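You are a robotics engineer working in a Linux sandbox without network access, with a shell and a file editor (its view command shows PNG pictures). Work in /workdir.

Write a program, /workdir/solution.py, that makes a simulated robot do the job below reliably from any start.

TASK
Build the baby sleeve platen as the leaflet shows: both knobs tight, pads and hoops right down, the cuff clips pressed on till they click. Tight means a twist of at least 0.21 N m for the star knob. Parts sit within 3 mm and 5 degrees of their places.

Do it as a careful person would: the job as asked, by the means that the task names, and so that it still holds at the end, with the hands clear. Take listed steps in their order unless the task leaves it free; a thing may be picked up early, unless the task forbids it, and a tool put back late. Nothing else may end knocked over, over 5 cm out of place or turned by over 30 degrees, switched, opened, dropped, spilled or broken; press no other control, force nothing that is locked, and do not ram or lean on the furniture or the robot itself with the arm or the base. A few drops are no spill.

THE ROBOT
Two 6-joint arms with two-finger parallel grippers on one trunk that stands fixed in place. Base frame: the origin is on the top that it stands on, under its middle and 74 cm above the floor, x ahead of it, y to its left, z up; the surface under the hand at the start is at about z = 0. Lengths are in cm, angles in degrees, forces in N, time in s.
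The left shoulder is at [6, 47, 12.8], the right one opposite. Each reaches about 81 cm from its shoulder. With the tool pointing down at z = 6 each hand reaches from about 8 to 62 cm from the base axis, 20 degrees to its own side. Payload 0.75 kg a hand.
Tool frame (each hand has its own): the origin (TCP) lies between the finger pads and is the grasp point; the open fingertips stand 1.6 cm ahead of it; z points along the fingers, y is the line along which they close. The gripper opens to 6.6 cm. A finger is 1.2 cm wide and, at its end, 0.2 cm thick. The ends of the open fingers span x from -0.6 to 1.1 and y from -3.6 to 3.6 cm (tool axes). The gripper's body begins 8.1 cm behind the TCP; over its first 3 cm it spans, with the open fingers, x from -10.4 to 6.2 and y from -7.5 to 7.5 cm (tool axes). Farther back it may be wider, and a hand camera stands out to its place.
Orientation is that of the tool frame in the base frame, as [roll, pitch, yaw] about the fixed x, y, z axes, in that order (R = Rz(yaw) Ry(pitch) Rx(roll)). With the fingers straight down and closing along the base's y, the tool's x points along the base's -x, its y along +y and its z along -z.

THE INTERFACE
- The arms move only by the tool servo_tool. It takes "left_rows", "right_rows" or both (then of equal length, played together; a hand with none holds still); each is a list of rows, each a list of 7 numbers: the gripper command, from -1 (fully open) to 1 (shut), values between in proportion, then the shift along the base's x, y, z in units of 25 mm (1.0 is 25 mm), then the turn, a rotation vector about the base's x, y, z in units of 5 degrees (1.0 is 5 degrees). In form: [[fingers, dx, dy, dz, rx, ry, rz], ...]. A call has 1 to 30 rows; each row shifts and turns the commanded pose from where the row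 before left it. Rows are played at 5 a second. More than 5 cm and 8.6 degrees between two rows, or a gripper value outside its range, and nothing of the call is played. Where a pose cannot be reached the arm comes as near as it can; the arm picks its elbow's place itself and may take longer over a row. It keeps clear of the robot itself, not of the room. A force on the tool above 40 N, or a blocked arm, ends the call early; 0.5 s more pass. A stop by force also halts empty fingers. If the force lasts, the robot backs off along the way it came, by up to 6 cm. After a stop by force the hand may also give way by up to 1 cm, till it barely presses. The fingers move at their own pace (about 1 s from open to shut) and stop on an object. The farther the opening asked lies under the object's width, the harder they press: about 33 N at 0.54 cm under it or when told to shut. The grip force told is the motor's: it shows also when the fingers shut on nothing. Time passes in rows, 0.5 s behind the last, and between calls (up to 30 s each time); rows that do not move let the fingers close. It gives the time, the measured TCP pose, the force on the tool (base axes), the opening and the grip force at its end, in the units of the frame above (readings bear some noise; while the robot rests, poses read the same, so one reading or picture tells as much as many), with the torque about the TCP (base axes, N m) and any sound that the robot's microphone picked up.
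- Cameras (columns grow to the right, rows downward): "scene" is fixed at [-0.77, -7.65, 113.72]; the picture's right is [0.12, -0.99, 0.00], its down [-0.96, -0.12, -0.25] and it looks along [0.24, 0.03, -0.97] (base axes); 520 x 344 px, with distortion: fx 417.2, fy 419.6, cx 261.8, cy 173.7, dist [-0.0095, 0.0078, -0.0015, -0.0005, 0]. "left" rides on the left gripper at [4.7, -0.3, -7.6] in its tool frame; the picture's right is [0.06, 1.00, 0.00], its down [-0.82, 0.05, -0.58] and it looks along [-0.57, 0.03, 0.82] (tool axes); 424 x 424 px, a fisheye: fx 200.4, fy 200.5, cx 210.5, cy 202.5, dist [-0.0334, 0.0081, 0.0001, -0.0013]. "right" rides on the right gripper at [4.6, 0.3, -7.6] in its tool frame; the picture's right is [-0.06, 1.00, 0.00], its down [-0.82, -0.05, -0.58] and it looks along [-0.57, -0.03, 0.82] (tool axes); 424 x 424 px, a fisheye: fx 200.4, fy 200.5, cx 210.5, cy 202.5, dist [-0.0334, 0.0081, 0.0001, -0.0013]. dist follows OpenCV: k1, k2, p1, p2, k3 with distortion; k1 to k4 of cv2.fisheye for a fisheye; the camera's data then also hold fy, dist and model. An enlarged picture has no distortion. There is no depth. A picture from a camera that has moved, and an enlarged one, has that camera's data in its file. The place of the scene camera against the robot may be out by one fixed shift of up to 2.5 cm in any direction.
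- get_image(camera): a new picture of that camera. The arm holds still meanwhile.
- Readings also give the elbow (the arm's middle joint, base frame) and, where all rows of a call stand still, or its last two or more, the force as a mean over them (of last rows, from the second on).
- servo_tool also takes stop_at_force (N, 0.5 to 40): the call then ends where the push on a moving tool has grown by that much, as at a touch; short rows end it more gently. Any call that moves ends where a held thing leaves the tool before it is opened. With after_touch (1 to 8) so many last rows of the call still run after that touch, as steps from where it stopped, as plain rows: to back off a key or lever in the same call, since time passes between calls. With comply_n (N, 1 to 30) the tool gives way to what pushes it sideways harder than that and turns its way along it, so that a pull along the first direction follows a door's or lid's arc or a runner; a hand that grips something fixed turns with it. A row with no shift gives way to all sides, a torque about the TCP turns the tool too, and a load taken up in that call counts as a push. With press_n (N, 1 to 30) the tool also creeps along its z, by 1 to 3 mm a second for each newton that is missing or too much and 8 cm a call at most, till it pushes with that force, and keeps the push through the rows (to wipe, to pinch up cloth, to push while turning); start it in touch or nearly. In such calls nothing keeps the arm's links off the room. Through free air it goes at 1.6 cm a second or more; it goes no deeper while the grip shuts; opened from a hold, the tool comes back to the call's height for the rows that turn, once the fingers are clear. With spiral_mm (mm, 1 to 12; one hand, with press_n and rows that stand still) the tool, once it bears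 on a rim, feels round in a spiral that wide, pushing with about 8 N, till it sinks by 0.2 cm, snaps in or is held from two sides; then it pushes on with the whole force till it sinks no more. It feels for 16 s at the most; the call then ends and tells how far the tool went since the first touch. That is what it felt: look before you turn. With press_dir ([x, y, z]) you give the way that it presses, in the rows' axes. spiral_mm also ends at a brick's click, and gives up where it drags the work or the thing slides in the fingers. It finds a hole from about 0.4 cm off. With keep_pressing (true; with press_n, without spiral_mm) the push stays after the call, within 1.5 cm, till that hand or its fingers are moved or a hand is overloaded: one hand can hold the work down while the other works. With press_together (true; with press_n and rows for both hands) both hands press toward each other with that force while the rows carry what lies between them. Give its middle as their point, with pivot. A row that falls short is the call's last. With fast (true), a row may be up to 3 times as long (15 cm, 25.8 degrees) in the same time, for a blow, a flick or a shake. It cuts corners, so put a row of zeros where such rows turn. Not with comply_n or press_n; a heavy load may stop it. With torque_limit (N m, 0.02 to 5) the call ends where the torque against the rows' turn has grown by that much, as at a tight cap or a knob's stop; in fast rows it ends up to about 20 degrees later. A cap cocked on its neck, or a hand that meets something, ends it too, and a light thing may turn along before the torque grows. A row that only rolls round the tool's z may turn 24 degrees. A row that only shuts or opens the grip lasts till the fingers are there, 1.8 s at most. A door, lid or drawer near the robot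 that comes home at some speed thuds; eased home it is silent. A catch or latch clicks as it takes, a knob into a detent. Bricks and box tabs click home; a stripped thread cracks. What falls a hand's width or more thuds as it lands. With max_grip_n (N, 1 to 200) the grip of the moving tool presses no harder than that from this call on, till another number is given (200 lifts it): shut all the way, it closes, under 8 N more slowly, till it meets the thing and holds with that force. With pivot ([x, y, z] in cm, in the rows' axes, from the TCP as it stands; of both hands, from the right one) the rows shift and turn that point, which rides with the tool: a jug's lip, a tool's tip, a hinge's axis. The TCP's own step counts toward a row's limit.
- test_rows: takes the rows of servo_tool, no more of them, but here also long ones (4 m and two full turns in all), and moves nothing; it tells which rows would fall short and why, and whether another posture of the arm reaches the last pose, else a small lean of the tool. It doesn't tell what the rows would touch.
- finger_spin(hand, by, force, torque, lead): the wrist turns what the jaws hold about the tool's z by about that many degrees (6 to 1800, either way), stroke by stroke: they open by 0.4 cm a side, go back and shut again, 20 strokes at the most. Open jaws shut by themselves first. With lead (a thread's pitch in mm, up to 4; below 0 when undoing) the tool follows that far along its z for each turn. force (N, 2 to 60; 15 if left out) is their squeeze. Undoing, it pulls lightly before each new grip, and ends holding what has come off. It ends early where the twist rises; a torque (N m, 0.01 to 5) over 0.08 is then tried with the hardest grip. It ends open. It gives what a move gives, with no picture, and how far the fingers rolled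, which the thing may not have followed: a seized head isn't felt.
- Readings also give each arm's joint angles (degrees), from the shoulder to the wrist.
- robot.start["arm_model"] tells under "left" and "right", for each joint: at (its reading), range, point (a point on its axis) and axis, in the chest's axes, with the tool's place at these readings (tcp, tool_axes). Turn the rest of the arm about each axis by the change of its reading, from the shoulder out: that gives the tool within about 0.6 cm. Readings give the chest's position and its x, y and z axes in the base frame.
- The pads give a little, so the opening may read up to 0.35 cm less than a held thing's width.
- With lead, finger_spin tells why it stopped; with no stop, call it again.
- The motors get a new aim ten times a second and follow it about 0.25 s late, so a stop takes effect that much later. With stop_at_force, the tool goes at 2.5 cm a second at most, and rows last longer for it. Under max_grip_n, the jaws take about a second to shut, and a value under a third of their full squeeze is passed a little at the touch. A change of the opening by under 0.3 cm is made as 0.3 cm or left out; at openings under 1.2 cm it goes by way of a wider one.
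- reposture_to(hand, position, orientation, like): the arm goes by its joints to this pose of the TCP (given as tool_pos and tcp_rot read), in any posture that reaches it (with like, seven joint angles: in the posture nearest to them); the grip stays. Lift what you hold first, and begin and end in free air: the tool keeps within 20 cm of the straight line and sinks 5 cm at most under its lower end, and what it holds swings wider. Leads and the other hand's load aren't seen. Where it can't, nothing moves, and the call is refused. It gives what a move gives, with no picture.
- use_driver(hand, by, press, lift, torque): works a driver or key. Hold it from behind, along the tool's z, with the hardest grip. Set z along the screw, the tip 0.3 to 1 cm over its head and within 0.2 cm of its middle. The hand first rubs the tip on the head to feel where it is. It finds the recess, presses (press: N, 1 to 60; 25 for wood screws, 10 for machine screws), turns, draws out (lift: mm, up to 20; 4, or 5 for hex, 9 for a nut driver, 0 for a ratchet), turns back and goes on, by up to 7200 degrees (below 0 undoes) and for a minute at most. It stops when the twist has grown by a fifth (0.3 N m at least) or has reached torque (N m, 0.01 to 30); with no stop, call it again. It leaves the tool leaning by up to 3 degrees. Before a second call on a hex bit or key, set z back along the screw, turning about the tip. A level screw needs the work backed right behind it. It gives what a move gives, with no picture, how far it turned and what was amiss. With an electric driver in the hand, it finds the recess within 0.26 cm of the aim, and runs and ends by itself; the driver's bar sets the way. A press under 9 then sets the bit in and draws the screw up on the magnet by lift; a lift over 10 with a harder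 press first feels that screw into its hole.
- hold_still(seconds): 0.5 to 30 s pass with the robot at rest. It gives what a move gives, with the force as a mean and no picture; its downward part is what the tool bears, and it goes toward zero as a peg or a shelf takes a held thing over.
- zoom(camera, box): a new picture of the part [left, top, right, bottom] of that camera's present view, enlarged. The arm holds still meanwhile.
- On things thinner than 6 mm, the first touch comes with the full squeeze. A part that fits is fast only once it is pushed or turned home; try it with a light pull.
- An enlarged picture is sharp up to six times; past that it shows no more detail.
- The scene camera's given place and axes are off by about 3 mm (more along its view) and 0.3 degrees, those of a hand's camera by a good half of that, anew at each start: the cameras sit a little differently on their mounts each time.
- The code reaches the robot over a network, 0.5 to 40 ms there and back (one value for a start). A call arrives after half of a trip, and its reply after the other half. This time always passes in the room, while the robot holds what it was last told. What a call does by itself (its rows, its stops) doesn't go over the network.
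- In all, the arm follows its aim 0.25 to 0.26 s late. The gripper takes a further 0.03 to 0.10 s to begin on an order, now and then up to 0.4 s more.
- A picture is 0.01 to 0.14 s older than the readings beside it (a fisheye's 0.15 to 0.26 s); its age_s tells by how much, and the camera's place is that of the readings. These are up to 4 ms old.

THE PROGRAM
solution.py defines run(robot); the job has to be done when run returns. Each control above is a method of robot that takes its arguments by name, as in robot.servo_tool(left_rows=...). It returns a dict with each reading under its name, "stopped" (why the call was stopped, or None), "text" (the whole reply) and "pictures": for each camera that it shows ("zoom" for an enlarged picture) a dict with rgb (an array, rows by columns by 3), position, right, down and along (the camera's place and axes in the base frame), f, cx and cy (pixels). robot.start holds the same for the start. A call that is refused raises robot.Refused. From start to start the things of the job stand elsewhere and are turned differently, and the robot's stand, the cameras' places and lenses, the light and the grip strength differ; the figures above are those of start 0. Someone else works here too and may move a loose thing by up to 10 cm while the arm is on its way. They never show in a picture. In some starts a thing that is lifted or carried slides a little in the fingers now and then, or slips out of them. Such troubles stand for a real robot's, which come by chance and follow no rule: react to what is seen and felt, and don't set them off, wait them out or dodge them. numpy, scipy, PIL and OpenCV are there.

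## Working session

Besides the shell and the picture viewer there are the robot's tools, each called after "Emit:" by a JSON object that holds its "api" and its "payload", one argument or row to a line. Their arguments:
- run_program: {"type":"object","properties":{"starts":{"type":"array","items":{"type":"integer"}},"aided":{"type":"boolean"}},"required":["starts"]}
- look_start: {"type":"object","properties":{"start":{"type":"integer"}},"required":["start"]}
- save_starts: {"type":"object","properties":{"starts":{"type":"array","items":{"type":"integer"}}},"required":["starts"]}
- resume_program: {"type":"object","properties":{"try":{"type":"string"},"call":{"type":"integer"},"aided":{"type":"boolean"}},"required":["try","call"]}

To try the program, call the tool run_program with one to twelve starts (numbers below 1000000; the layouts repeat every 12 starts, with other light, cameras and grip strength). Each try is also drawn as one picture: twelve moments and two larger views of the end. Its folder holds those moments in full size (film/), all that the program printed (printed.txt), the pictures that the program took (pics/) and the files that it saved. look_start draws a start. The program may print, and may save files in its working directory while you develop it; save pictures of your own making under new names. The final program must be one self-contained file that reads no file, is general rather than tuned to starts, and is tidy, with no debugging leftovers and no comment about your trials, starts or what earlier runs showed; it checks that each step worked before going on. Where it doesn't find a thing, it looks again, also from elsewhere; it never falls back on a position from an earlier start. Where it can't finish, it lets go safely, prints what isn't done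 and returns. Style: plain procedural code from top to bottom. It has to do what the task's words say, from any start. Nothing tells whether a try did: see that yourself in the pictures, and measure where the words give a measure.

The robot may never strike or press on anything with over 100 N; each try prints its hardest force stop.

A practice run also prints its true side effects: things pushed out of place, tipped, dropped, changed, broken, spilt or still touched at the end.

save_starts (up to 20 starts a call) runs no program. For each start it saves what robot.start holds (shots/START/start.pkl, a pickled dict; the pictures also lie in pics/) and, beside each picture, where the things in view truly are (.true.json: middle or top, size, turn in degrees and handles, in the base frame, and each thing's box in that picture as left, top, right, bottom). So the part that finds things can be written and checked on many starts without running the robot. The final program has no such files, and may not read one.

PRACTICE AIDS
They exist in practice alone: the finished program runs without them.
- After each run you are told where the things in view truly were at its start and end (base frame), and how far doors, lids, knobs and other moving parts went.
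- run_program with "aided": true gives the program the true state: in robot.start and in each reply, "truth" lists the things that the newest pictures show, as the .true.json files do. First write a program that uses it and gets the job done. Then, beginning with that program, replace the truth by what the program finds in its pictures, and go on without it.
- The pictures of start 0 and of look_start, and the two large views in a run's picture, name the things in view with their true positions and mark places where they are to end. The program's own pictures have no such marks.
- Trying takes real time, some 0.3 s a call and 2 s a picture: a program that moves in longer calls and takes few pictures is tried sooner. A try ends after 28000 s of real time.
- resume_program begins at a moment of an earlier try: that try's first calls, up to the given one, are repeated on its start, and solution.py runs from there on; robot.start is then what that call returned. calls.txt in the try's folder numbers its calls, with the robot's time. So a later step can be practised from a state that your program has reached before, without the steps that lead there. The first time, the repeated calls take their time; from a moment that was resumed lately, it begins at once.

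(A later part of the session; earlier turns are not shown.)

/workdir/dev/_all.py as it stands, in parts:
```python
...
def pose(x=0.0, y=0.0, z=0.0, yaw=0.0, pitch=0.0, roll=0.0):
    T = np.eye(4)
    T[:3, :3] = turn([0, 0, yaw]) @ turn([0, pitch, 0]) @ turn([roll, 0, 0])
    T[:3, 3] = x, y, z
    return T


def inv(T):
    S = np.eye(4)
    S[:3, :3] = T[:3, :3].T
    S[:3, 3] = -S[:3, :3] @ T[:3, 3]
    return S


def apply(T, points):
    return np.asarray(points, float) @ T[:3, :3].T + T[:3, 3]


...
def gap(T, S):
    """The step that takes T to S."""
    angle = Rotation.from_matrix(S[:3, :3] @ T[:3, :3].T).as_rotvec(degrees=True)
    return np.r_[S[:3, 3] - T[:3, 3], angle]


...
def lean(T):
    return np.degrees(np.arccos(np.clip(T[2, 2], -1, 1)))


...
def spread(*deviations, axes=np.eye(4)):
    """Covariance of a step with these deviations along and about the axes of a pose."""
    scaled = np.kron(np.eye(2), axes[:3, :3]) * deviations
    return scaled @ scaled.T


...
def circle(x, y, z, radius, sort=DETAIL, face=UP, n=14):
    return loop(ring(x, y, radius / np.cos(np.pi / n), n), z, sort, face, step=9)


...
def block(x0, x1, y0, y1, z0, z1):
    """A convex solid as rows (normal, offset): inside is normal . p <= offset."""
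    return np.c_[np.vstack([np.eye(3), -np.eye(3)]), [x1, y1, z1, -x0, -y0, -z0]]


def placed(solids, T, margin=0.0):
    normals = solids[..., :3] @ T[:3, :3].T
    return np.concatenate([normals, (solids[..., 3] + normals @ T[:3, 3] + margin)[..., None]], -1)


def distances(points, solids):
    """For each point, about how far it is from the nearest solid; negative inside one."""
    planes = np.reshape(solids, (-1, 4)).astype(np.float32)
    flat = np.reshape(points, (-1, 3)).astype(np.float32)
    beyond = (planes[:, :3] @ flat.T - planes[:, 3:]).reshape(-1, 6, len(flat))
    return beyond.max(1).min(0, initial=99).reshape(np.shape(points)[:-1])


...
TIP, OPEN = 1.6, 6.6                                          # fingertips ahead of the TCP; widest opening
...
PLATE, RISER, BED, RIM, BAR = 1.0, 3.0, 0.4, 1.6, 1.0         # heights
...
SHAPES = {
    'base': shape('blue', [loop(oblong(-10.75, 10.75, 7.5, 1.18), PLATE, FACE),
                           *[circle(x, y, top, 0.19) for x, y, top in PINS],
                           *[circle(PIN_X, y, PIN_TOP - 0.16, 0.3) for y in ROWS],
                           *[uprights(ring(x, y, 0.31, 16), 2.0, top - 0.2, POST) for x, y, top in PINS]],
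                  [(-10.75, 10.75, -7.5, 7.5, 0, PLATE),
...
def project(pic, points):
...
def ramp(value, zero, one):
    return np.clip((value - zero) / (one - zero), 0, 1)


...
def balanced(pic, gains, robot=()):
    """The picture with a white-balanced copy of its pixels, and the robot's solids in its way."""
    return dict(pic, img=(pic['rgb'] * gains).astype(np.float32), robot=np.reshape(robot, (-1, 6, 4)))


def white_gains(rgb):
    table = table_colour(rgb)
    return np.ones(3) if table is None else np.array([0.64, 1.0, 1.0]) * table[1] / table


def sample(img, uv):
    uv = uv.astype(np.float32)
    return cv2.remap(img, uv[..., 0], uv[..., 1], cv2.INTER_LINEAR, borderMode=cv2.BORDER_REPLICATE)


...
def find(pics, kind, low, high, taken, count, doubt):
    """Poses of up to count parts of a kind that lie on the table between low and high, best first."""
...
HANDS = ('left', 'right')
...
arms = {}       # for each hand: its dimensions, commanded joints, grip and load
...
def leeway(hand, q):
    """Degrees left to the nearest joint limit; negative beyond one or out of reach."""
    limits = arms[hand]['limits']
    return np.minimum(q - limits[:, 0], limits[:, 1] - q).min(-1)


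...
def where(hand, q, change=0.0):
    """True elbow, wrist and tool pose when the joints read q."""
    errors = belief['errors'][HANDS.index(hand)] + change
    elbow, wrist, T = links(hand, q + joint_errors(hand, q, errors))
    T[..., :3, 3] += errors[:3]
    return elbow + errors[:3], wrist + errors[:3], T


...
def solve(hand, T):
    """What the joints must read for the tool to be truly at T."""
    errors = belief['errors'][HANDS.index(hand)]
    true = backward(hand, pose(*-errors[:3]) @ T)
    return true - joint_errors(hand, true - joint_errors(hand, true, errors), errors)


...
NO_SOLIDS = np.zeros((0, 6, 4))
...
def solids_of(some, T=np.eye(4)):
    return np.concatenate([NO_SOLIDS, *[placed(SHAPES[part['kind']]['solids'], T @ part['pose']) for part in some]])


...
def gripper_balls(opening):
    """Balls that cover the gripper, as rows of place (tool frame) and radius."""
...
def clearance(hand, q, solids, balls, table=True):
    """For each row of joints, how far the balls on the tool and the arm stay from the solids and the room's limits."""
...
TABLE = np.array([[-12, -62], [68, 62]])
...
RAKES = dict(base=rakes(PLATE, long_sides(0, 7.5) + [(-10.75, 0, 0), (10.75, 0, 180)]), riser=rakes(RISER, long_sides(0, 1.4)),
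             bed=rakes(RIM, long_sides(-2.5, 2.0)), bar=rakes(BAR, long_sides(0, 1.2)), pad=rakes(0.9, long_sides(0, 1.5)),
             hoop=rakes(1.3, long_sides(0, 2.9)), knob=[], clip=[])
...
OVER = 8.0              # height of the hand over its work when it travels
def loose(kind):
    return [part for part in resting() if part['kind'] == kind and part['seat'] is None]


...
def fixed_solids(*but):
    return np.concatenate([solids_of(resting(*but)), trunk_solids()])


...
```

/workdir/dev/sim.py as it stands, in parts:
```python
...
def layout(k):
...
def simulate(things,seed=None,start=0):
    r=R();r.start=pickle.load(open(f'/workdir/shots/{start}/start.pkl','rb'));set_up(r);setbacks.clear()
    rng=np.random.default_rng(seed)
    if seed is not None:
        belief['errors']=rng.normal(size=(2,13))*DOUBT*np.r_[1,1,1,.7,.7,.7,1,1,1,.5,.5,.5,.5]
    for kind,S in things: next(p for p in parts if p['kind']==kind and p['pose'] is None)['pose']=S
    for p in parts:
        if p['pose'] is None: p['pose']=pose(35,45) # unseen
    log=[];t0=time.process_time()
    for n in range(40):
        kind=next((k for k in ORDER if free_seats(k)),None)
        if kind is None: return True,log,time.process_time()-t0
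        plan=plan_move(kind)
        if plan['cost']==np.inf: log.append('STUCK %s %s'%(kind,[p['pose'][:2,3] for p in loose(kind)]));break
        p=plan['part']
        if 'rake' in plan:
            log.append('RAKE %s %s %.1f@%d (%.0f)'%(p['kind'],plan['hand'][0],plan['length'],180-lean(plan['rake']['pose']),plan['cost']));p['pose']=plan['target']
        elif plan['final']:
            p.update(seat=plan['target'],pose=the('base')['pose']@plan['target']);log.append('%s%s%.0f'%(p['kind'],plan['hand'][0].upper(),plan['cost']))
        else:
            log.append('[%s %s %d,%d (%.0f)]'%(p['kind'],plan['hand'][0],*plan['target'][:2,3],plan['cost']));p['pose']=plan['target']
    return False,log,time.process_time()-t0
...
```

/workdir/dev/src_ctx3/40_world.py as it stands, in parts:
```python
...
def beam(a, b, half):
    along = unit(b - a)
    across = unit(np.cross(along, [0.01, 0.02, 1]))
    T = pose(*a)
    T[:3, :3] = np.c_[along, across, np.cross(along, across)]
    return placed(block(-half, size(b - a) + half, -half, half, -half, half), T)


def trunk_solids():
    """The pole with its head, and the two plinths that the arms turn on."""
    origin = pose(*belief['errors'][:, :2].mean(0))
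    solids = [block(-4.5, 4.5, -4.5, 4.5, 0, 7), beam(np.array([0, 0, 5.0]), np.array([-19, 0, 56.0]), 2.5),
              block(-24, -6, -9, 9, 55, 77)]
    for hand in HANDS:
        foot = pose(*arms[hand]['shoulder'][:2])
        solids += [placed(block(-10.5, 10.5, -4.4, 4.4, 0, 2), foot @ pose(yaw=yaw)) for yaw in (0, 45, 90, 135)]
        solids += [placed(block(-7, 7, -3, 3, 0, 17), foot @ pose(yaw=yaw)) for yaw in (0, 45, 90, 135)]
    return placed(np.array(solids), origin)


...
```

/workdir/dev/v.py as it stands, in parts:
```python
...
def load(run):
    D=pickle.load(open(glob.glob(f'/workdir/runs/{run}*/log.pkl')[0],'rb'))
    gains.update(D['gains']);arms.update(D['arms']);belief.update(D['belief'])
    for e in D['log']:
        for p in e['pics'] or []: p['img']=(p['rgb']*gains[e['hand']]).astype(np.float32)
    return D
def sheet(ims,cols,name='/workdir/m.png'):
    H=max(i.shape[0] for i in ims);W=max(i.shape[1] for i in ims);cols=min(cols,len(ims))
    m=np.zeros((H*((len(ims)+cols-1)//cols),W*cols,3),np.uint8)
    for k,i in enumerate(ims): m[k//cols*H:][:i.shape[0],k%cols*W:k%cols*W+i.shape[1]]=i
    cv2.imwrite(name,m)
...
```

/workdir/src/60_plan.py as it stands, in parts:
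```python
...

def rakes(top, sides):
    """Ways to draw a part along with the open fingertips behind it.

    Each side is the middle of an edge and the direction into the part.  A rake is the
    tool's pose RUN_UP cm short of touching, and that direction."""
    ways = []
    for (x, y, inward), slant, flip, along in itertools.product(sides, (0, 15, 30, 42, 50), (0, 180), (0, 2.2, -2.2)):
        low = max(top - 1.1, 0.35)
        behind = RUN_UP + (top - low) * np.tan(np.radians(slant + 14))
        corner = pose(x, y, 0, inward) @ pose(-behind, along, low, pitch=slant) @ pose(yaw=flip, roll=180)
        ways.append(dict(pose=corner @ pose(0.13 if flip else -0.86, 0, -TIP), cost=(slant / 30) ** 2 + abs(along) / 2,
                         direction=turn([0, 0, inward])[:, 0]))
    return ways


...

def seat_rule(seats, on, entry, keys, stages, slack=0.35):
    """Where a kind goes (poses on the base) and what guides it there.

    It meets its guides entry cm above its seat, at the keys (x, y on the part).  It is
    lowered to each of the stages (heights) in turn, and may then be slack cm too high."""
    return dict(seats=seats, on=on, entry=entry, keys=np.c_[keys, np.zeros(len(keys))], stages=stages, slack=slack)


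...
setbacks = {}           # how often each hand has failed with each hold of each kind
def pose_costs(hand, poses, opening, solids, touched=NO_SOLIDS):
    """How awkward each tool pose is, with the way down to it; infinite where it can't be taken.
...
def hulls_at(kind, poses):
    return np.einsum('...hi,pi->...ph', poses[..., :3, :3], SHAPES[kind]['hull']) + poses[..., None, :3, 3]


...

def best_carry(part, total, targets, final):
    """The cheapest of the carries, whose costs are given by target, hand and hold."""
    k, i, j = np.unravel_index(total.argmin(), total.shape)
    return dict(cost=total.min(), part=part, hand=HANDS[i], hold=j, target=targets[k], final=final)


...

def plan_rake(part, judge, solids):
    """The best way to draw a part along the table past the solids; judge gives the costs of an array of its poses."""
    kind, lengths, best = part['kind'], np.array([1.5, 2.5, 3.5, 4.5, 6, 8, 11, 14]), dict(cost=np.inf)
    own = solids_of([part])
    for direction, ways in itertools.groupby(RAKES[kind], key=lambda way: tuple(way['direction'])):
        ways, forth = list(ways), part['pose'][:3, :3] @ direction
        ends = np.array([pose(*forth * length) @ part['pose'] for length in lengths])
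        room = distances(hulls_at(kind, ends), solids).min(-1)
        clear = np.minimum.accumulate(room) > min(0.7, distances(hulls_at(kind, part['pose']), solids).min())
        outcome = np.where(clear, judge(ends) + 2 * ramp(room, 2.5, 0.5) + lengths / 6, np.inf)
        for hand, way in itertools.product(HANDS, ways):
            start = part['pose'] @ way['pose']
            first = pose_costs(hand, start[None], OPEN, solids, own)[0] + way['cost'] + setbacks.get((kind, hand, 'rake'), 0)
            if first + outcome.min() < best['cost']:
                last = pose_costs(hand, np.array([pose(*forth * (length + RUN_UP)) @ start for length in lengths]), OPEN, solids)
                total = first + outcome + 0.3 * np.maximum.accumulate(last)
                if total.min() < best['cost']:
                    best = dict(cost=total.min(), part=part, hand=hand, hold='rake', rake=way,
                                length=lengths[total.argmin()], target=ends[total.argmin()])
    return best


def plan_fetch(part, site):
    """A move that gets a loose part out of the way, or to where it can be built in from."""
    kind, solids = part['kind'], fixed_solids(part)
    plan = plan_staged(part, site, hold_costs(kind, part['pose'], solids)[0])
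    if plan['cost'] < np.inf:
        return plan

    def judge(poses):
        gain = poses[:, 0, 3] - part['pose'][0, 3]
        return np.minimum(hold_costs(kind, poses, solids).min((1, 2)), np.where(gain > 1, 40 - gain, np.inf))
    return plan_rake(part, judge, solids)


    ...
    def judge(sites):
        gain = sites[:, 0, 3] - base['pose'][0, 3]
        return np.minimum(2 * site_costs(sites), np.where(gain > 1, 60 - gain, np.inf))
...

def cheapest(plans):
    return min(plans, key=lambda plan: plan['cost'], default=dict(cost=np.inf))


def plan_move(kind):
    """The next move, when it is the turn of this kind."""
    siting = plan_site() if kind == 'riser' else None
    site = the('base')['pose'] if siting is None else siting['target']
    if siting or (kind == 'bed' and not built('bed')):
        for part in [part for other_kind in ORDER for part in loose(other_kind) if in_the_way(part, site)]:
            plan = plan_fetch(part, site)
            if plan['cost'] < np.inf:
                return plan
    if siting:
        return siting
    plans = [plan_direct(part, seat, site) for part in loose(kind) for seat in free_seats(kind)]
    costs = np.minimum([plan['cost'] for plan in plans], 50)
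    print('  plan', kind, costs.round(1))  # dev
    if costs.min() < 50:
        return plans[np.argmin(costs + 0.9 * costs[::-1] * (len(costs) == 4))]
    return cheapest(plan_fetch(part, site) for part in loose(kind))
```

```bash
cd /workdir; cat > dev/why.py <<'E'
from sim import *
def why(part):
    solids=fixed_solids(part);own=solids_of([part]);balls=gripper_balls(OPEN)
    for hand in HANDS:
        for way in RAKES[part['kind']]:
            P=(part['pose']@way['pose'])[None];q,over=solve(hand,P),solve(hand,pose(z=OVER)@P)
            fr=min(leeway(hand,q)[0],leeway(hand,over)[0])
            if fr>-6: print(hand,'dir',part['pose'][:3,:3]@way['direction'],'slant %.0f'%(180-lean(P[0])),'cam down' if P[0,2,0]<0 else 'cam up  ',P[0,:2,3],'free %.1f'%fr,q[0].round(),'solids %.1f'%clearance(hand,q,solids,balls,table=False)[0],'over %.1f'%clearance(hand,over,solids,balls)[0],'touch %.1f'%clearance(hand,q,own,balls[balls[:,3]>.2])[0])
for k,kind in ((0,'riser'),(2,'riser'),(4,'bed'),(7,'riser'),(9,'riser'),(10,'bed')):
    if str(k) not in sys.argv: continue
    ok,log,t=simulate(layout(k));print(k,log)
    why(loose(kind)[0])
E
python3 dev/why.py 2 4 7 9 10 | cut -c1-170
```

```text
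2 ['riserL5', 'RAKE riser r 2.5@41 (44)', 'STUCK riser [array([  6.6, -26.1])]']
right dir [ 1.  -0.3  0. ] slant 15 cam up   [  4.2 -25.4] free -5.5 [ 81. -14. 147.  21.  47.  83.] solids 4.7 over 3.9 touch 2.3
right dir [ 1.  -0.3  0. ] slant 15 cam up   [  4.8 -23.3] free -4.8 [ 80. -10. 143.  21.  47.  82.] solids 5.8 over 5.8 touch 2.3
right dir [ 1.  -0.3  0. ] slant 30 cam down [  3.5 -25.2] free 6.2 [  69.  -11.  149.   39.   52. -122.] solids 3.2 over 3.2 touch 1.7
right dir [ 1.  -0.3  0. ] slant 30 cam down [  4.1 -23.1] free 5.7 [  70.   -7.  145.   39.   52. -122.] solids 5.1 over 5.1 touch 1.7
right dir [ 1.  -0.3  0. ] slant 30 cam down [  2.9 -27.3] free 6.7 [  69.  -15.  153.   39.   52. -122.] solids 2.1 over 2.4 touch 1.7
right dir [ 1.  -0.3  0. ] slant 30 cam up   [  4.1 -25.4] free 7.9 [ 68. -10. 149.  39.  52.  56.] solids 3.5 over 3.5 touch 1.6
right dir [ 1.  -0.3  0. ] slant 30 cam up   [  4.7 -23.3] free 7.3 [ 68.  -6. 145.  39.  52.  56.] solids 4.7 over 5.2 touch 1.6
right dir [ 1.  -0.3  0. ] slant 30 cam up   [  3.5 -27.5] free 8.7 [ 67. -14. 153.  39.  52.  55.] solids 1.6 over 2.0 touch 1.6
right dir [ 1.  -0.3  0. ] slant 42 cam down [  3.3 -25.2] free 14.9 [  61.   -4.  149.   50.   59. -139.] solids 3.2 over 3.9 touch 1.0
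right dir [ 1.  -0.3  0. ] slant 42 cam down [  3.9 -23. ] free 13.7 [  62.   -1.  145.   50.   59. -138.] solids 4.9 over 5.1 touch 1.0
right dir [ 1.  -0.3  0. ] slant 42 cam down [  2.7 -27.3] free 16.5 [  59.   -8.  154.   49.   59. -141.] solids 2.0 over 2.0 touch 1.0
right dir [ 1.  -0.3  0. ] slant 42 cam up   [  3.9 -25.3] free 16.4 [ 59.  -3. 149.  50.  58.  39.] solids 2.7 over 3.5 touch 1.0
right dir [ 1.  -0.3  0. ] slant 42 cam up   [  4.5 -23.2] free 15.0 [ 61.   0. 145.  50.  58.  40.] solids 2.6 over 5.0 touch 1.0
right dir [ 1.  -0.3  0. ] slant 42 cam up   [  3.3 -27.4] free 18.1 [ 58.  -6. 154.  49.  58.  37.] solids 2.2 over 2.2 touch 1.0
right dir [ 1.  -0.3  0. ] slant 50 cam down [  3. -25.] free 19.0 [  57.    1.  150.   55.   63. -149.] solids 3.2 over 3.9 touch 0.5
right dir [ 1.  -0.3  0. ] slant 50 cam down [  3.6 -22.9] free 17.4 [  58.    4.  145.   56.   63. -147.] solids 4.0 over 5.0 touch 0.5
right dir [ 1.  -0.3  0. ] slant 50 cam down [  2.4 -27.2] free 20.3 [  55.   -2.  154.   54.   63. -150.] solids 1.6 over 2.2 touch 0.5
right dir [ 1.  -0.3  0. ] slant 50 cam up   [  3.4 -25.2] free 20.2 [ 55.   3. 149.  55.  63.  30.] solids 0.1 over 3.5 touch 0.5
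right dir [ 1.  -0.3  0. ] slant 50 cam up   [  4.  -23.1] free 18.5 [ 57.   6. 145.  55.  63.  32.] solids 0.1 over 5.0 touch 0.5
right dir [ 1.  -0.3  0. ] slant 50 cam up   [  2.8 -27.3] free 20.4 [ 53.   0. 154.  54.  63.  28.] solids 0.1 over 2.1 touch 0.5
right dir [-1.   0.3  0. ] slant 0 cam up   [  9.8 -27. ] free -3.6 [ 79. -15. 147.  -0.  49.  95.] solids 3.7 over 3.5 touch 2.7
right dir [-1.   0.3  0. ] slant 0 cam up   [  9.2 -29.1] free -4.2 [ 80. -20. 151.  -0.  49.  96.] solids 2.0 over 1.1 touch 2.7
right dir [-1.   0.3  0. ] slant 0 cam up   [ 10.4 -24.9] free -3.1 [ 79. -11. 143.  -0.  48.  95.] solids 4.6 over 5.8 touch 2.7
right dir [-1.   0.3  0. ] slant 0 cam up   [  9.1 -26.8] free -5.6 [ 81. -15. 147.   0.  49. -83.] solids 3.5 over 3.5 touch 2.7
right dir [-1.   0.3  0. ] slant 0 cam up   [  9.7 -24.7] free -4.9 [ 80. -11. 142.   0.  48. -84.] solids 4.6 over 5.5 touch 2.7
4 ['riserR4', 'riserL6', 'bedR11', 'STUCK bed [array([ 3.3, 22.7])]']
left dir [0.9 0.4 0. ] slant 30 cam down [ 0.8 18.9] free -5.0 [-81.  -1. 142. -47.  41. 112.] solids 4.5 over 7.8 touch 1.7
left dir [0.9 0.4 0. ] slant 30 cam down [ 1.7 16.9] free -3.8 [-79.   2. 137. -46.  43. 112.] solids 4.2 over 7.6 touch 1.7
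left dir [0.9 0.4 0. ] slant 30 cam up   [ 1.4 19.1] free -3.6 [-79.  -0. 142. -48.  41. -66.] solids 4.6 over 8.0 touch 1.6
left dir [0.9 0.4 0. ] slant 30 cam up   [ 0.5 21.1] free -4.9 [-80.  -4. 147. -49.  40. -66.] solids 3.7 over 6.3 touch 1.6
left dir [0.9 0.4 0. ] slant 30 cam up   [ 2.3 17.1] free -2.5 [-78.   3. 138. -46.  43. -66.] solids 3.8 over 7.6 touch 1.6
left dir [0.9 0.4 0. ] slant 42 cam down [ 0.7 18.8] free 2.4 [-73.   3. 144. -64.  48. 134.] solids 4.2 over 7.6 touch 1.0
left dir [0.9 0.4 0. ] slant 42 cam down [-0.2 20.8] free 1.7 [-74.   0. 149. -65.  47. 135.] solids 4.0 over 6.2 touch 1.0
left dir [0.9 0.4 0. ] slant 42 cam down [ 1.6 16.8] free 3.0 [-73.   6. 140. -62.  49. 132.] solids 4.0 over 7.2 touch 1.0
left dir [0.9 0.4 0. ] slant 42 cam up   [ 1.2 19. ] free 3.7 [-72.   4. 144. -64.  48. -44.] solids 3.7 over 5.4 touch 1.0
left dir [0.9 0.4 0. ] slant 42 cam up   [ 0.3 21. ] free 3.1 [-72.   1. 149. -65.  47. -42.] solids 4.2 over 6.2 touch 1.0
left dir [0.9 0.4 0. ] slant 42 cam up   [ 2.1 17. ] free 4.2 [-71.   7. 140. -62.  49. -46.] solids 3.4 over 5.4 touch 1.0
left dir [0.9 0.4 0. ] slant 50 cam down [ 0.3 18.6] free 6.2 [-69.   8. 145. -72.  54. 146.] solids 3.6 over 6.6 touch 0.5
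left dir [0.9 0.4 0. ] slant 50 cam down [-0.6 20.6] free 5.8 [-70.   5. 150. -73.  53. 148.] solids 4.3 over 6.1 touch 0.5
left dir [0.9 0.4 0. ] slant 50 cam down [ 1.2 16.6] free 6.5 [-69.  10. 141. -70.  54. 143.] solids 2.8 over 5.8 touch 0.5
left dir [0.9 0.4 0. ] slant 50 cam up   [ 0.7 18.8] free 7.3 [-68.   9. 145. -72.  54. -33.] solids 3.1 over 4.5 touch -0.5
left dir [0.9 0.4 0. ] slant 50 cam up   [-0.2 20.8] free 6.6 [-69.   7. 150. -73.  53. -30.] solids 4.0 over 5.2 touch -0.5
left dir [0.9 0.4 0. ] slant 50 cam up   [ 1.6 16.8] free 7.5 [-68.  12. 141. -70.  54. -35.] solids 2.4 over 3.9 touch -0.5
7 ['[bed l 21,36 (13)]', '[pad r 21,-24 (14)]', 'RAKE base l 8.0@41 (12)', 'riserR5', 'STUCK riser [array([ 7. , 26.5])]']
left dir [-0.9 -0.4  0. ] slant 0 cam up   [10.1 27.7] free -2.4 [ -78.  -17.  148.   -0.   49. -100.] solids 1.5 over 2.9 touch 2.7
left dir [-0.9 -0.4  0. ] slant 0 cam up   [10.9 25.7] free -1.4 [-77. -12. 144.  -0.  48. -99.] solids 2.6 over 5.0 touch 2.7
left dir [-0.9 -0.4  0. ] slant 0 cam up   [ 9.3 29.8] free -3.6 [ -79.  -21.  152.   -0.   50. -101.] solids 1.0 over 0.4 touch 2.7
left dir [-0.9 -0.4  0. ] slant 0 cam up   [ 9.4 27.5] free -4.4 [-80. -16. 148.   0.  49.  78.] solids 1.5 over 2.7 touch 2.7
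left dir [-0.9 -0.4  0. ] slant 0 cam up   [10.2 25.4] free -3.2 [-79. -12. 144.   0.  48.  79.] solids 2.6 over 4.7 touch 2.7
left dir [-0.9 -0.4  0. ] slant 0 cam up   [ 8.6 29.5] free -5.9 [-82. -21. 151.   0.  50.  76.] solids 1.6 over 0.5 touch 2.7
left dir [0.9 0.4 0. ] slant 15 cam down [ 4.8 23.3] free -4.9 [-81. -11. 144. -21.  46.  92.] solids 6.1 over 5.7 touch 2.3
left dir [0.9 0.4 0. ] slant 15 cam up   [ 4.7 25.6] free -4.3 [-80. -15. 148. -21.  46. -87.] solids 4.7 over 3.3 touch 2.3
left dir [0.9 0.4 0. ] slant 15 cam up   [ 3.8 27.6] free -5.8 [-81. -20. 152. -21.  46. -89.] solids 2.9 over 0.8 touch 2.3
left dir [0.9 0.4 0. ] slant 15 cam up   [ 5.5 23.5] free -3.1 [-79. -11. 144. -21.  46. -86.] solids 5.6 over 5.6 touch 2.3
left dir [0.9 0.4 0. ] slant 30 cam down [ 4.  25.3] free 7.7 [-68. -12. 151. -41.  50. 119.] solids 3.1 over 3.1 touch 1.7
left dir [0.9 0.4 0. ] slant 30 cam down [ 3.2 27.3] free 7.7 [-68. -17. 155. -41.  50. 119.] solids 2.2 over 1.8 touch 1.7
left dir [0.9 0.4 0. ] slant 30 cam down [ 4.9 23.3] free 7.7 [-68.  -8. 146. -41.  50. 119.] solids 4.5 over 4.5 touch 1.7
left dir [0.9 0.4 0. ] slant 30 cam up   [ 4.6 25.5] free 9.6 [-66. -12. 151. -41.  50. -59.] solids 2.7 over 2.7 touch 1.6
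left dir [0.9 0.4 0. ] slant 30 cam up   [ 3.8 27.6] free 9.8 [-66. -16. 155. -41.  50. -59.] solids 1.7 over 2.0 touch 1.6
left dir [0.9 0.4 0. ] slant 30 cam up   [ 5.4 23.5] free 9.4 [-66.  -8. 147. -41.  50. -59.] solids 4.7 over 4.7 touch 1.6
left dir [0.9 0.4 0. ] slant 42 cam down [ 3.8 25.2] free 17.0 [-59.  -6. 152. -52.  57. 138.] solids 3.0 over 3.0 touch 1.0
left dir [0.9 0.4 0. ] slant 42 cam down [ 3.  27.3] free 18.1 [-57. -10. 156. -52.  57. 139.] solids 1.0 over 1.0 touch 1.0
left dir [0.9 0.4 0. ] slant 42 cam down [ 4.7 23.2] free 16.1 [-60.  -3. 147. -52.  57. 137.] solids 3.0 over 4.8 touch 1.0
left dir [0.9 0.4 0. ] slant 42 cam up   [ 4.4 25.4] free 18.6 [-57.  -5. 152. -52.  56. -40.] solids 1.5 over 3.2 touch 1.0
left dir [0.9 0.4 0. ] slant 42 cam up   [ 3.5 27.5] free 18.0 [-56.  -8. 156. -52.  57. -39.] solids 1.2 over 1.2 touch 1.0
left dir [0.9 0.4 0. ] slant 42 cam up   [ 5.2 23.4] free 17.5 [-58.  -1. 148. -52.  56. -41.] solids 1.5 over 4.3 touch 1.0
left dir [0.9 0.4 0. ] slant 50 cam down [ 3.5 25.1] free 21.4 [-54.  -0. 152. -58.  61. 148.] solids 2.1 over 3.2 touch 0.5
left dir [0.9 0.4 0. ] slant 50 cam down [ 2.7 27.1] free 17.8 [-52.  -3. 156. -57.  61. 150.] solids 1.1 over 1.1 touch 0.5
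left dir [0.9 0.4 0. ] slant 50 cam down [ 4.3 23. ] free 20.1 [-56.   3. 148. -58.  62. 147.] solids 2.7 over 4.8 touch 0.5
left dir [0.9 0.4 0. ] slant 50 cam up   [ 3.9 25.3] free 22.0 [-53.   1. 152. -58.  61. -30.] solids -0.6 over 3.3 touch 0.5
left dir [0.9 0.4 0. ] slant 50 cam up   [ 3.1 27.3] free 17.8 [-51.  -2. 156. -57.  61. -28.] solids 0.1 over 1.3 touch 0.5
left dir [0.9 0.4 0. ] slant 50 cam up   [ 4.8 23.2] free 21.3 [-54.   4. 148. -58.  61. -32.] solids 0.1 over 4.4 touch 0.5
9 ['riserR3', 'STUCK riser [array([9.3, 5.1])]']
left dir [ 1. -0.  0.] slant 15 cam up   [6.9 7.4] free -5.8 [-81.  19. 105. -17.  60. -70.] solids 0.8 over 2.9 touch 2.3
left dir [ 1. -0.  0.] slant 30 cam down [6.1 5.2] free -0.9 [-77.  25.  98. -31.  69. 120.] solids 0.6 over 2.9 touch 1.7
left dir [ 1. -0.  0.] slant 30 cam down [6.2 7.4] free -0.1 [-76.  22. 103. -31.  67. 122.] solids 0.6 over 2.9 touch 1.7
left dir [ 1. -0.  0.] slant 30 cam down [6. 3.] free -1.7 [-77.  29.  92. -31.  71. 118.] solids 0.5 over 2.9 touch 1.7
left dir [ 1. -0.  0.] slant 30 cam up   [6.7 5.2] free -0.1 [-76.  26.  98. -31.  69. -59.] solids 0.6 over 2.9 touch 1.6
left dir [ 1. -0.  0.] slant 30 cam up   [6.8 7.4] free 0.7 [-75.  23. 103. -31.  67. -57.] solids 0.6 over 2.9 touch 1.6
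left dir [ 1. -0.  0.] slant 30 cam up   [6.6 3. ] free -0.9 [-77.  29.  92. -31.  71. -61.] solids 0.5 over 2.9 touch 1.6
left dir [ 1. -0.  0.] slant 42 cam down [5.9 5.2] free 3.0 [-73.  29.  96. -41.  75. 128.] solids 0.1 over 2.9 touch 1.0
left dir [ 1. -0.  0.] slant 42 cam down [6.  7.4] free 4.0 [-72.  26. 102. -41.  74. 130.] solids 0.2 over 2.9 touch 1.0
left dir [ 1. -0.  0.] slant 42 cam down [5.8 3. ] free 2.1 [-73.  33.  90. -41.  77. 125.] solids 0.0 over 2.9 touch 1.0
left dir [ 1. -0.  0.] slant 42 cam up   [6.4 5.2] free 3.7 [-72.  30.  96. -40.  75. -52.] solids 0.1 over 2.9 touch 1.0
left dir [ 1. -0.  0.] slant 42 cam up   [6.5 7.4] free 4.7 [-71.  27. 102. -40.  74. -49.] solids 0.2 over 2.9 touch 1.0
left dir [ 1. -0.  0.] slant 42 cam up   [6.4 3. ] free 2.8 [-73.  33.  90. -40.  77. -54.] solids 0.0 over 2.9 touch 1.0
left dir [ 1. -0.  0.] slant 50 cam down [5.5 5.2] free 4.9 [-71.  33.  95. -46.  80. 132.] solids -0.4 over 2.9 touch 0.5
left dir [ 1. -0.  0.] slant 50 cam down [5.6 7.4] free 6.0 [-70.  30. 101. -46.  79. 134.] solids -0.3 over 2.9 touch 0.5
left dir [ 1. -0.  0.] slant 50 cam down [5.4 3. ] free 3.9 [-72.  36.  89. -47.  81. 129.] solids -0.5 over 2.9 touch 0.5
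left dir [ 1. -0.  0.] slant 50 cam up   [6.  5.2] free 5.5 [-70.  33.  95. -46.  80. -48.] solids -0.4 over 2.9 touch 0.5
left dir [ 1. -0.  0.] slant 50 cam up   [6.1 7.4] free 6.6 [-69.  31. 101. -46.  79. -45.] solids -0.3 over 2.9 touch 0.5
left dir [ 1. -0.  0.] slant 50 cam up   [5.9 3. ] free 4.5 [-71.  37.  89. -46.  81. -50.] solids -0.5 over 2.9 touch 0.5
left dir [-1.  0.  0.] slant 0 cam up   [12.6  5. ] free -5.4 [-81.  22.  98.   0.  60. -79.] solids 3.1 over 6.3 touch 2.7
left dir [-1.  0.  0.] slant 0 cam up   [12.6  2.8] free -5.9 [-82.  25.  93.   0.  62. -80.] solids 3.3 over 6.3 touch 2.7
left dir [-1.  0.  0.] slant 0 cam up   [12.7  7.2] free -4.8 [-80.  18. 104.   0.  58. -78.] solids 2.9 over 6.4 touch 2.7
left dir [-1.  0.  0.] slant 0 cam up   [12.   7.2] free -5.8 [-81.  18. 104.  -0.  58. 101.] solids 1.7 over 3.8 touch 2.7
right dir [ 1. -0.  0.] slant 30 cam down [6.1 5.2] free -3.4 [  79.   42.   67.   30.   78. -108.] solids 0.6 over 2.9 touch 1.7
right dir [ 1. -0.  0.] slant 30 cam down [6.2 7.4] free -3.7 [  79.   47.   58.   30.   81. -105.] solids 0.6 over 2.9 touch 1.7
right dir [ 1. -0.  0.] slant 30 cam down [6. 3.] free -3.0 [  79.   38.   75.   31.   75. -110.] solids 0.5 over 2.9 touch 1.7
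right dir [ 1. -0.  0.] slant 30 cam up   [6.7 5.2] free -2.7 [78. 43. 67. 30. 78. 72.] solids 0.6 over 2.9 touch 1.6
right dir [ 1. -0.  0.] slant 30 cam up   [6.8 7.4] free -3.1 [79. 48. 58. 30. 81. 74.] solids 0.6 over 2.9 touch 1.6
right dir [ 1. -0.  0.] slant 30 cam up   [6.6 3. ] free -2.3 [78. 38. 75. 31. 75. 69.] solids 0.5 over 2.9 touch 1.6
right dir [ 1. -0.  0.] slant 42 cam down [5.9 5.2] free -0.0 [  76.   45.   66.   41.   82. -114.] solids 0.1 over 2.9 touch 1.0
right dir [ 1. -0.  0.] slant 42 cam down [6.  7.4] free -0.5 [  76.   50.   57.   41.   85. -110.] solids 0.2 over 2.9 touch 1.0
right dir [ 1. -0.  0.] slant 42 cam down [5.8 3. ] free 0.5 [  75.   41.   75.   42.   79. -117.] solids 0.0 over 2.9 touch 1.0
right dir [ 1. -0.  0.] slant 42 cam up   [6.4 5.2] free 0.6 [75. 46. 66. 41. 82. 66.] solids 0.1 over 2.9 touch 1.0
right dir [ 1. -0.  0.] slant 42 cam up   [6.5 7.4] free 0.1 [76. 51. 56. 41. 85. 69.] solids 0.2 over 2.9 touch 1.0
right dir [ 1. -0.  0.] slant 42 cam up   [6.4 3. ] free 1.1 [74. 42. 74. 41. 79. 63.] solids 0.0 over 2.9 touch 1.0
right dir [ 1. -0.  0.] slant 50 cam down [5.5 5.2] free 1.6 [  74.   48.   66.   48.   85. -117.] solids -0.4 over 2.9 touch 0.5
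right dir [ 1. -0.  0.] slant 50 cam down [5.6 7.4] free 1.1 [  75.   53.   56.   48.   88. -113.] solids -0.3 over 2.9 touch 0.5
right dir [ 1. -0.  0.] slant 50 cam down [5.4 3. ] free 2.2 [  73.   44.   74.   48.   83. -120.] solids -0.5 over 2.9 touch 0.5
right dir [ 1. -0.  0.] slant 50 cam up   [6.  5.2] free 2.1 [74. 49. 65. 48. 85. 63.] solids -0.4 over 2.9 touch 0.5
right dir [ 1. -0.  0.] slant 50 cam up   [6.1 7.4] free 1.5 [74. 54. 56. 48. 88. 66.] solids -0.3 over 2.9 touch 0.5
right dir [ 1. -0.  0.] slant 50 cam up   [5.9 3. ] free 2.7 [73. 45. 74. 48. 83. 59.] solids -0.5 over 2.9 touch 0.5
10 ['riserR3', 'RAKE riser l 4.5@30 (5)', 'riserL7', '[bed l 24,42 (13)]', 'bedL3', 'STUCK bed [array([  3.7, -22.8])]']
right dir [ 1.  -0.3  0. ] slant 30 cam down [ -0.6 -24.2] free -5.8 [  81.   -7.  150.   46.   44. -119.] solids 4.0 over 4.3 touch 1.7
right dir [ 1.  -0.3  0. ] slant 30 cam down [ -0.1 -22.1] free -5.2 [  81.   -4.  145.   45.   45. -119.] solids 4.0 over 6.2 touch 1.7
right dir [ 1.  -0.3  0. ] slant 30 cam up   [ -0.  -24.4] free -4.1 [ 80.  -7. 150.  46.  44.  59.] solids 3.8 over 4.6 touch 1.6
right dir [ 1.  -0.3  0. ] slant 30 cam up   [  0.6 -22.3] free -3.6 [ 79.  -3. 146.  45.  45.  59.] solids 3.7 over 6.5 touch 1.6
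right dir [ 1.  -0.3  0. ] slant 30 cam up   [ -0.6 -26.5] free -4.6 [ 80. -11. 154.  46.  44.  59.] solids 2.7 over 2.7 touch 1.6
right dir [ 1.  -0.3  0. ] slant 42 cam down [ -0.8 -24.2] free 3.1 [  72.   -2.  151.   59.   51. -139.] solids 3.1 over 4.7 touch 1.0
right dir [ 1.  -0.3  0. ] slant 42 cam down [ -0.2 -22.1] free 2.9 [  73.    1.  147.   58.   52. -138.] solids 4.8 over 5.9 touch 1.0
right dir [ 1.  -0.3  0. ] slant 42 cam down [ -1.4 -26.3] free 3.5 [  72.   -5.  155.   59.   51. -141.] solids 2.1 over 2.8 touch 1.0
right dir [ 1.  -0.3  0. ] slant 42 cam up   [ -0.3 -24.3] free 4.7 [ 71.  -0. 151.  59.  51.  38.] solids 3.2 over 4.3 touch 1.0
right dir [ 1.  -0.3  0. ] slant 42 cam up   [  0.3 -22.2] free 4.3 [ 71.   3. 147.  58.  52.  40.] solids 4.7 over 6.2 touch 1.0
right dir [ 1.  -0.3  0. ] slant 42 cam up   [ -0.9 -26.4] free 5.2 [ 70.  -4. 156.  59.  51.  37.] solids 1.7 over 3.1 touch 1.0
right dir [ 1.  -0.3  0. ] slant 50 cam down [ -1.2 -24.1] free 7.5 [  68.    4.  152.   65.   57. -151.] solids 2.6 over 4.5 touch 0.5
right dir [ 1.  -0.3  0. ] slant 50 cam down [ -0.6 -22. ] free 6.8 [  69.    7.  147.   65.   57. -148.] solids 4.7 over 6.3 touch 0.5
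right dir [ 1.  -0.3  0. ] slant 50 cam down [ -1.7 -26.2] free 8.3 [  67.    1.  156.   66.   56. -152.] solids 2.5 over 2.9 touch 0.5
right dir [ 1.  -0.3  0. ] slant 50 cam up   [ -0.7 -24.2] free 8.8 [ 67.   5. 152.  65.  57.  28.] solids 2.5 over 4.7 touch -0.5
right dir [ 1.  -0.3  0. ] slant 50 cam up   [ -0.2 -22.1] free 8.0 [ 68.   8. 147.  65.  57.  30.] solids 4.2 over 5.9 touch -0.5
right dir [ 1.  -0.3  0. ] slant 50 cam up   [ -1.3 -26.3] free 9.8 [ 66.   3. 156.  65.  56.  25.] solids 2.0 over 2.8 touch -0.5
```

```bash
cd /workdir; cat > dev/ov1.py <<'E'
import sys; sys.path.insert(0,'/workdir/dev')
from v import *
ims=[]
for k in (0,8):
    S=pickle.load(open(f'/workdir/shots/{k}/start.pkl','rb'));p=balanced(S['pictures']['scene'],white_gains(S['pictures']['scene']['rgb']))
    import json
    tr=[t for t in json.load(open(f'/workdir/shots/{k}/pics/000_scene.true.json'))['things'] if t['name']=='platen base'][0]
    T=find([p],'base',*TABLE,NO_SOLIDS,1,spread(1,1,1.5,.3,.3,10))[0];off=T[:3,3]-[*tr['centre'][:2],0];print(off)
    p['position']=np.array(p['position'])-off
    x,y=np.meshgrid(np.arange(22,-18,-.1),np.arange(62,-62,-.1),indexing='ij')
    im=sample(p['rgb'][:,:,::-1].copy(),project(p,np.stack([x,y,0*x+.8],-1)))
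    im=(255*(im/255.)**.6).astype(np.uint8)
    px=lambda x,y:(int((62-y)*10),int((22-x)*10))
    for c,r in (((6,47),10),((6,-47),10),((0,0),5)): cv2.circle(im,px(*c),r*10,(0,255,255),1)
    ims.append(im)
sheet(ims,1)
E
python3 dev/ov1.py
```

```text
  find base [19.7 -1.1  3.6] 94 0.9 377 1.0
  find base [19.7 -6.9  5.3] 94 0.35 146 1.0
  find base [19.1  3.2  5.5] -86 0.41 172 1.0
[-0.79  0.76  0.48]
  find base [23.8  2.7  5.4] -87 0.78 326 1.0
  find base [24.1 -2.5  5.2] -87 0.47 196 1.0
  find base [23.5  7.4  5.4] 93 0.42 176 1.0
[-1.74 -1.11  2.3 ]
```

View /workdir/m.png

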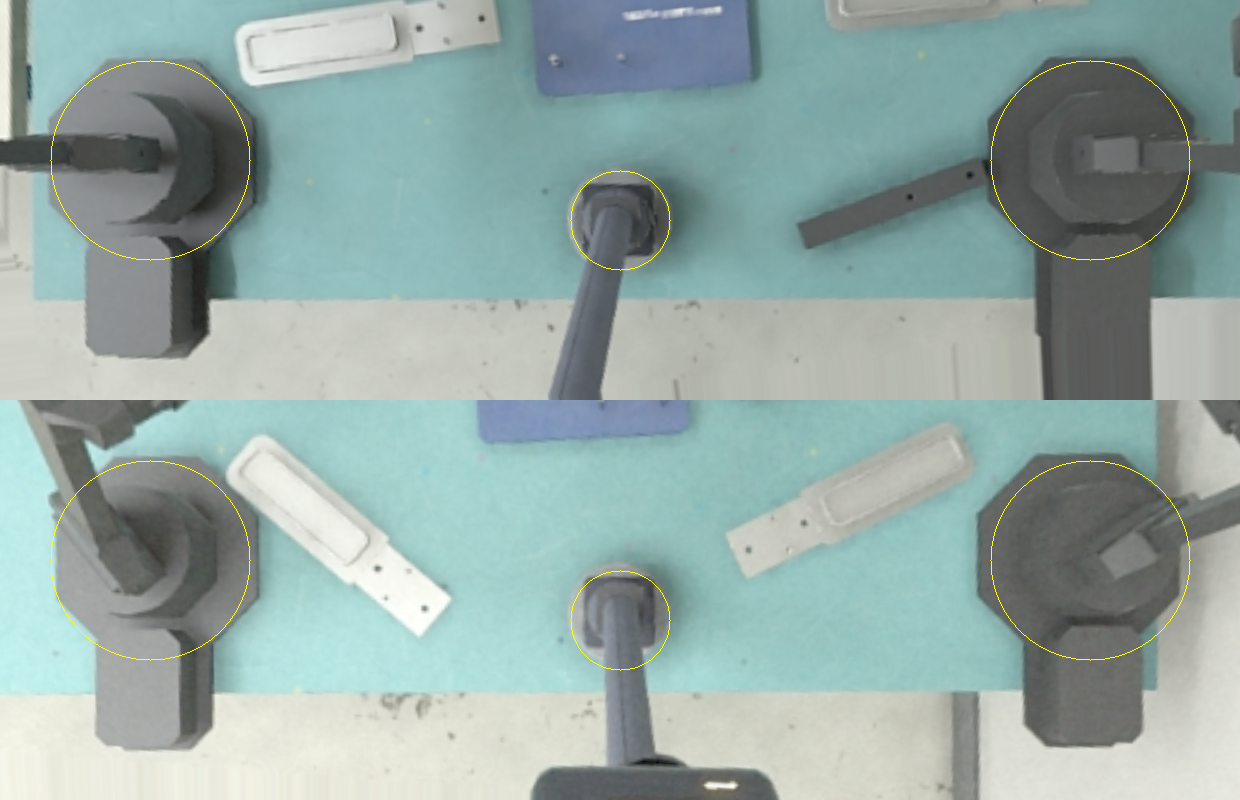

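```bash
cd /workdir; python3 - <<'E'
s=open('src/60_plan.py').read()
old=s[s.index("def rakes("):s.index("def seat_rule(")]
new='''def rakes(kind, top, sides):
    """Ways to draw a part along with the open fingertips behind it: straight, or round its far corner.

    Each side is the middle of an edge and the heading into the part.  A rake has the
    tool's poses when it touches the part, at several slants, and the line of its pull."""
    ways, low = [], max(top - 1.1, 0.35)
    for (x, y, inward), along in itertools.product(sides, (0, 3.2, -3.2)):
        side = pose(x, y, 0, inward)
        hull = apply(inv(side), SHAPES[kind]['hull'])
        pivot = apply(side, (hull[:, 0].max(), hull[:, 1].min() if along > 0 else hull[:, 1].max(), 0))
        touches = [side @ pose(-(top - low) * np.tan(np.radians(slant + 14)), along, low, pitch=slant)
                   @ pose(yaw=flip, roll=180) @ pose(0.13 if flip else -0.86, 0, -TIP)
                   for slant in (0, 15, 30, 42, 48) for flip in (0, 180)]
        ways.append(dict(touches=np.array(touches), direction=side[:3, 0], pivot=pivot,
                         radius=apply(inv(side), pivot)[1] - along if along else np.inf))
    return ways


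def raked(way, length):
    """A part's motion, in its own frame, when the fingers draw it so far."""
    if way['radius'] == np.inf:
        return pose(*way['direction'] * length)
    return pose(*way['pivot'], np.degrees(length / way['radius'])) @ pose(*-way['pivot'])


def long_sides(x, half):
    return [(x, -half, 90), (x, half, -90)]


RUN_UP = 0.8            # how far behind a part the fingers come down
RAKES = {kind: rakes(kind, top, sides) for kind, top, sides in (
    ('base', PLATE, long_sides(0, 7.5) + [(-10.75, 0, 0), (10.75, 0, 180)]), ('riser', RISER, long_sides(0, 1.4)),
    ('bed', RIM, long_sides(-2.5, 2.0)), ('bar', BAR, long_sides(0, 1.2)), ('pad', 0.9, long_sides(0, 1.5)),
    ('hoop', 1.3, long_sides(0, 2.9)), ('knob', 0, []), ('clip', 0, []))}


'''
s=s.replace(old,new)
old=s[s.index("def plan_rake("):s.index("def plan_fetch(")]
new='''def plan_rake(part, judge, solids):
    """The best way to draw a part along the table past the solids; judge gives the costs of an array of its poses."""
    kind, T, lengths, plans = part['kind'], part['pose'], np.array([1.5, 2.5, 3.5, 4.5, 6, 7.5, 9, 11, 13]), []
    for way, hand in itertools.product(RAKES[kind], HANDS):
        starts = T @ pose(*-RUN_UP * way['direction']) @ way['touches']
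        first = pose_costs(hand, starts, OPEN, solids, solids_of([part])) + 4 * (1 + starts[:, 2, 2]) + setbacks.get((kind, hand, 'rake'), 0)
        if first.min() == np.inf:
            continue
        ends = np.array([T @ raked(way, length) for length in lengths])
        room = distances(hulls_at(kind, ends), solids).min(-1)
        clear = np.minimum.accumulate(room) > min(0.6, distances(hulls_at(kind, T), solids).min() - 0.4)
        last = pose_costs(hand, (ends[:, None] @ way['touches']).reshape(-1, 4, 4), OPEN, solids).reshape(len(ends), -1)
        outcome = np.where(clear, judge(ends) + 2 * ramp(room, 2.5, 0.5) + lengths / 6, np.inf)
        total = first + 0.3 * np.maximum.accumulate(last) + outcome[:, None] + (way['radius'] != np.inf)
        k, j = np.unravel_index(total.argmin(), total.shape)
        plans.append(dict(cost=total.min(), part=part, hand=hand, hold='rake', rake=way, touch=way['touches'][j],
                          length=lengths[k], target=ends[k]))
    return cheapest(plans)


'''
s=s.replace(old,new)
old=s[s.index("def cheapest("):s.index("def plan_move(")]
s=s.replace(old,'').replace("def best_carry(",old+"def best_carry(")
open('src/60_plan.py','w').write(s)
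s=open('src/40_world.py').read()
s=s.replace("""    solids = [block(-4.5, 4.5, -4.5, 4.5, 0, 7), beam(np.array([0, 0, 5.0]), np.array([-19, 0, 56.0]), 2.5),
              block(-24, -6, -9, 9, 55, 77)]
    for hand in HANDS:
        foot = pose(*arms[hand]['shoulder'][:2])
        solids += [placed(block(-10.5, 10.5, -4.4, 4.4, 0, 2), foot @ pose(yaw=yaw)) for yaw in (0, 45, 90, 135)]
        solids += [placed(block(-7, 7, -3, 3, 0, 17), foot @ pose(yaw=yaw)) for yaw in (0, 45, 90, 135)]
""","""    solids = [block(-3.8, 3.8, -3.8, 3.8, 0, 7), beam(np.array([0, 0, 5.0]), np.array([-19, 0, 56.0]), 2.5),
              block(-24, -6, -9, 9, 55, 77), *octagon((0, 0), 5, 1)]
    for hand in HANDS:
        solids += octagon(arms[hand]['shoulder'][:2], 10.5, 2) + octagon(arms[hand]['shoulder'][:2], 7, 17)
""")
s=s.replace("def trunk_solids():","""def octagon(centre, radius, height):
    side = 0.42 * radius
    return [placed(block(-radius, radius, -side, side, -2, height), pose(*centre, 0, yaw)) for yaw in (0, 45, 90, 135)]


def trunk_solids():""")
open('src/40_world.py','w').write(s)
s=open('dev/sim.py').read()
s=s.replace("""'RAKE %s %s %.1f@%d (%.0f)'%(p['kind'],plan['hand'][0],plan['length'],180-lean(plan['rake']['pose']),plan['cost'])""","""'RAKE %s %s %.1f@%d %s(%.0f)'%(p['kind'],plan['hand'][0],plan['length'],180.1-lean(plan['touch']),gap(p['pose'],plan['target'])[[0,1,5]],plan['cost'])""")
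open('dev/sim.py','w').write(s)
E
export OMP_NUM_THREADS=1 OPENBLAS_NUM_THREADS=1; (python3 dev/sim.py 0 1 2 3 4 5 > /tmp/a.txt 2>&1 & python3 dev/sim.py 6 7 8 9 10 11 > /tmp/b.txt 2>&1; wait); cat /tmp/a.txt /tmp/b.txt
```

```text
0 OK 38s [bed r 24,-48 (12)] [pad r 33,-27 (14)] RAKE base l 7.5@0 [  5.7  -7.  -40.2](9) riserL4 RAKE riser r 7.5@48 [ 4.9  2.7 33.8](9) riserR4 bedR3 bedL6 barR5 knobL4 knobR4 padR4 padR8 hoopR3 hoopL8 [clip r 27,-49 (25)] [clip r 27,-48 (14)] clipR3 [clip l 27,34 (25)] [clip l 27,36 (14)] clipL3
1 OK 11s riserL3 riserR4 bedL6 [bed r 30,-15 (20)] bedL9 barL11 knobL3 knobL3 padL6 padL8 hoopR6 hoopL7 [clip r 36,0 (16)] clipL4 [clip l 27,34 (25)] [clip l 27,36 (14)] clipL3
2 OK 8s riserL5 RAKE riser r 9.0@42 [ 6.6 -0.5 40.6](8) riserR5 bedL3 bedR5 barR6 [knob r 24,-48 (13)] knobR2 [knob l 45,-6 (19)] knobR4 padR4 padL6 hoopR4 hoopL6 clipL6 [clip r 27,-48 (14)] clipR3
3 OK 13s riserR3 riserL3 bedL3 [bed r 24,-36 (22)] bedR4 barL7 knobL3 knobR4 padL7 RAKE pad r 2.5@15 [-2.5 -0.1  0. ](8) padR6 hoopL4 hoopR6 [clip l 27,36 (14)] clipL3 [clip r 25,-48 (24)] [clip r 27,-48 (14)] clipR3
4 FAIL 4s riserR4 riserL6 bedR11 RAKE bed l 1.5@42 [1.  0.2 4.6](46) STUCK bed [array([ 4.3, 22.9])]
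5 OK 13s riserL3 riserR5 [pad l 27,39 (15)] bedR5 bedL5 barR11 knobR3 [knob l 39,-3 (16)] knobR4 padL3 padR8 hoopL4 hoopR5 [clip r 27,-48 (14)] clipR3 [clip l 27,34 (28)] [clip l 27,36 (16)] clipL5
6 OK 10s riserR3 riserL4 bedR5 [bed l 24,45 (15)] bedL5 barR5 knobR3 knobL3 padR5 padL8 hoopR4 hoopL8 [clip r 27,-48 (14)] clipR3 [clip l 27,36 (15)] clipL3
7 OK 32s [pad r 36,-48 (14)] [hoop r 27,-27 (14)] RAKE base l 7.5@30 [  8.3  -3.5 -40.2](10) riserR4 RAKE riser l 6.0@30 [ 4.   2.1 27.1](7) riserL5 bedR4 bedL5 [bar r 27,21 (22)] barL4 knobL3 [knob r 45,0 (28)] [knob l 27,39 (15)] knobL3 padR3 padL6 hoopR3 hoopL5 [clip l 27,36 (15)] clipL3 [clip r 27,-49 (27)] [clip r 27,-48 (17)] clipR6
8 OK 14s riserR4 riserL8 [pad l 27,48 (13)] RAKE bed l 3.5@30 [ 2.7 -2.2  0. ](6) bedL4 [bed r 21,-36 (15)] bedR4 barL9 knobR3 knobL8 padL2 padL6 hoopL3 hoopR8 [clip l 27,36 (14)] clipL3 [clip r 27,-48 (15)] clipR4
9 OK 14s riserR3 RAKE riser l 2.5@42 [  1.9   0.  -11.3](11) [riser l 27,48 (20)] riserL5 bedL5 RAKE bed r 3.5@42 [  2.5  -0.4 -10.7](13) [bed r 27,-27 (23)] bedR6 barR5 knobR3 [knob l 39,-3 (16)] knobR4 padL5 padR6 hoopL4 hoopR5 [clip r 27,-48 (14)] clipR3 [clip l 27,36 (18)] clipL6
10 OK 17s riserR3 RAKE riser l 4.5@30 [ 4.5 -0.2  0. ](5) riserL7 [bed l 24,42 (13)] bedL3 RAKE bed r 9.0@42 [  8.1  -2.9 -37.4](10) bedR5 barR5 knobR2 [knob l 48,-12 (23)] knobR4 padL4 padR5 hoopL4 hoopR5 [clip r 25,-48 (25)] [clip r 27,-48 (14)] clipR3 [clip l 27,34 (28)] [clip l 27,36 (17)] clipL5
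11 OK 34s [riser l 33,36 (14)] [pad r 27,-48 (14)] [pad r 24,-36 (15)] RAKE base l 11.0@42 [10.5  3.4  0. ](11) riserL3 riserR5 bedL3 bedR4 barL6 knobL3 [knob r 15,0 (28)] [knob l 27,36 (15)] knobL3 padR3 padR3 hoopR3 hoopL4 [clip l 27,36 (14)] clipL3 [clip r 48,0 (28)] [clip l 27,36 (15)] clipL3
```

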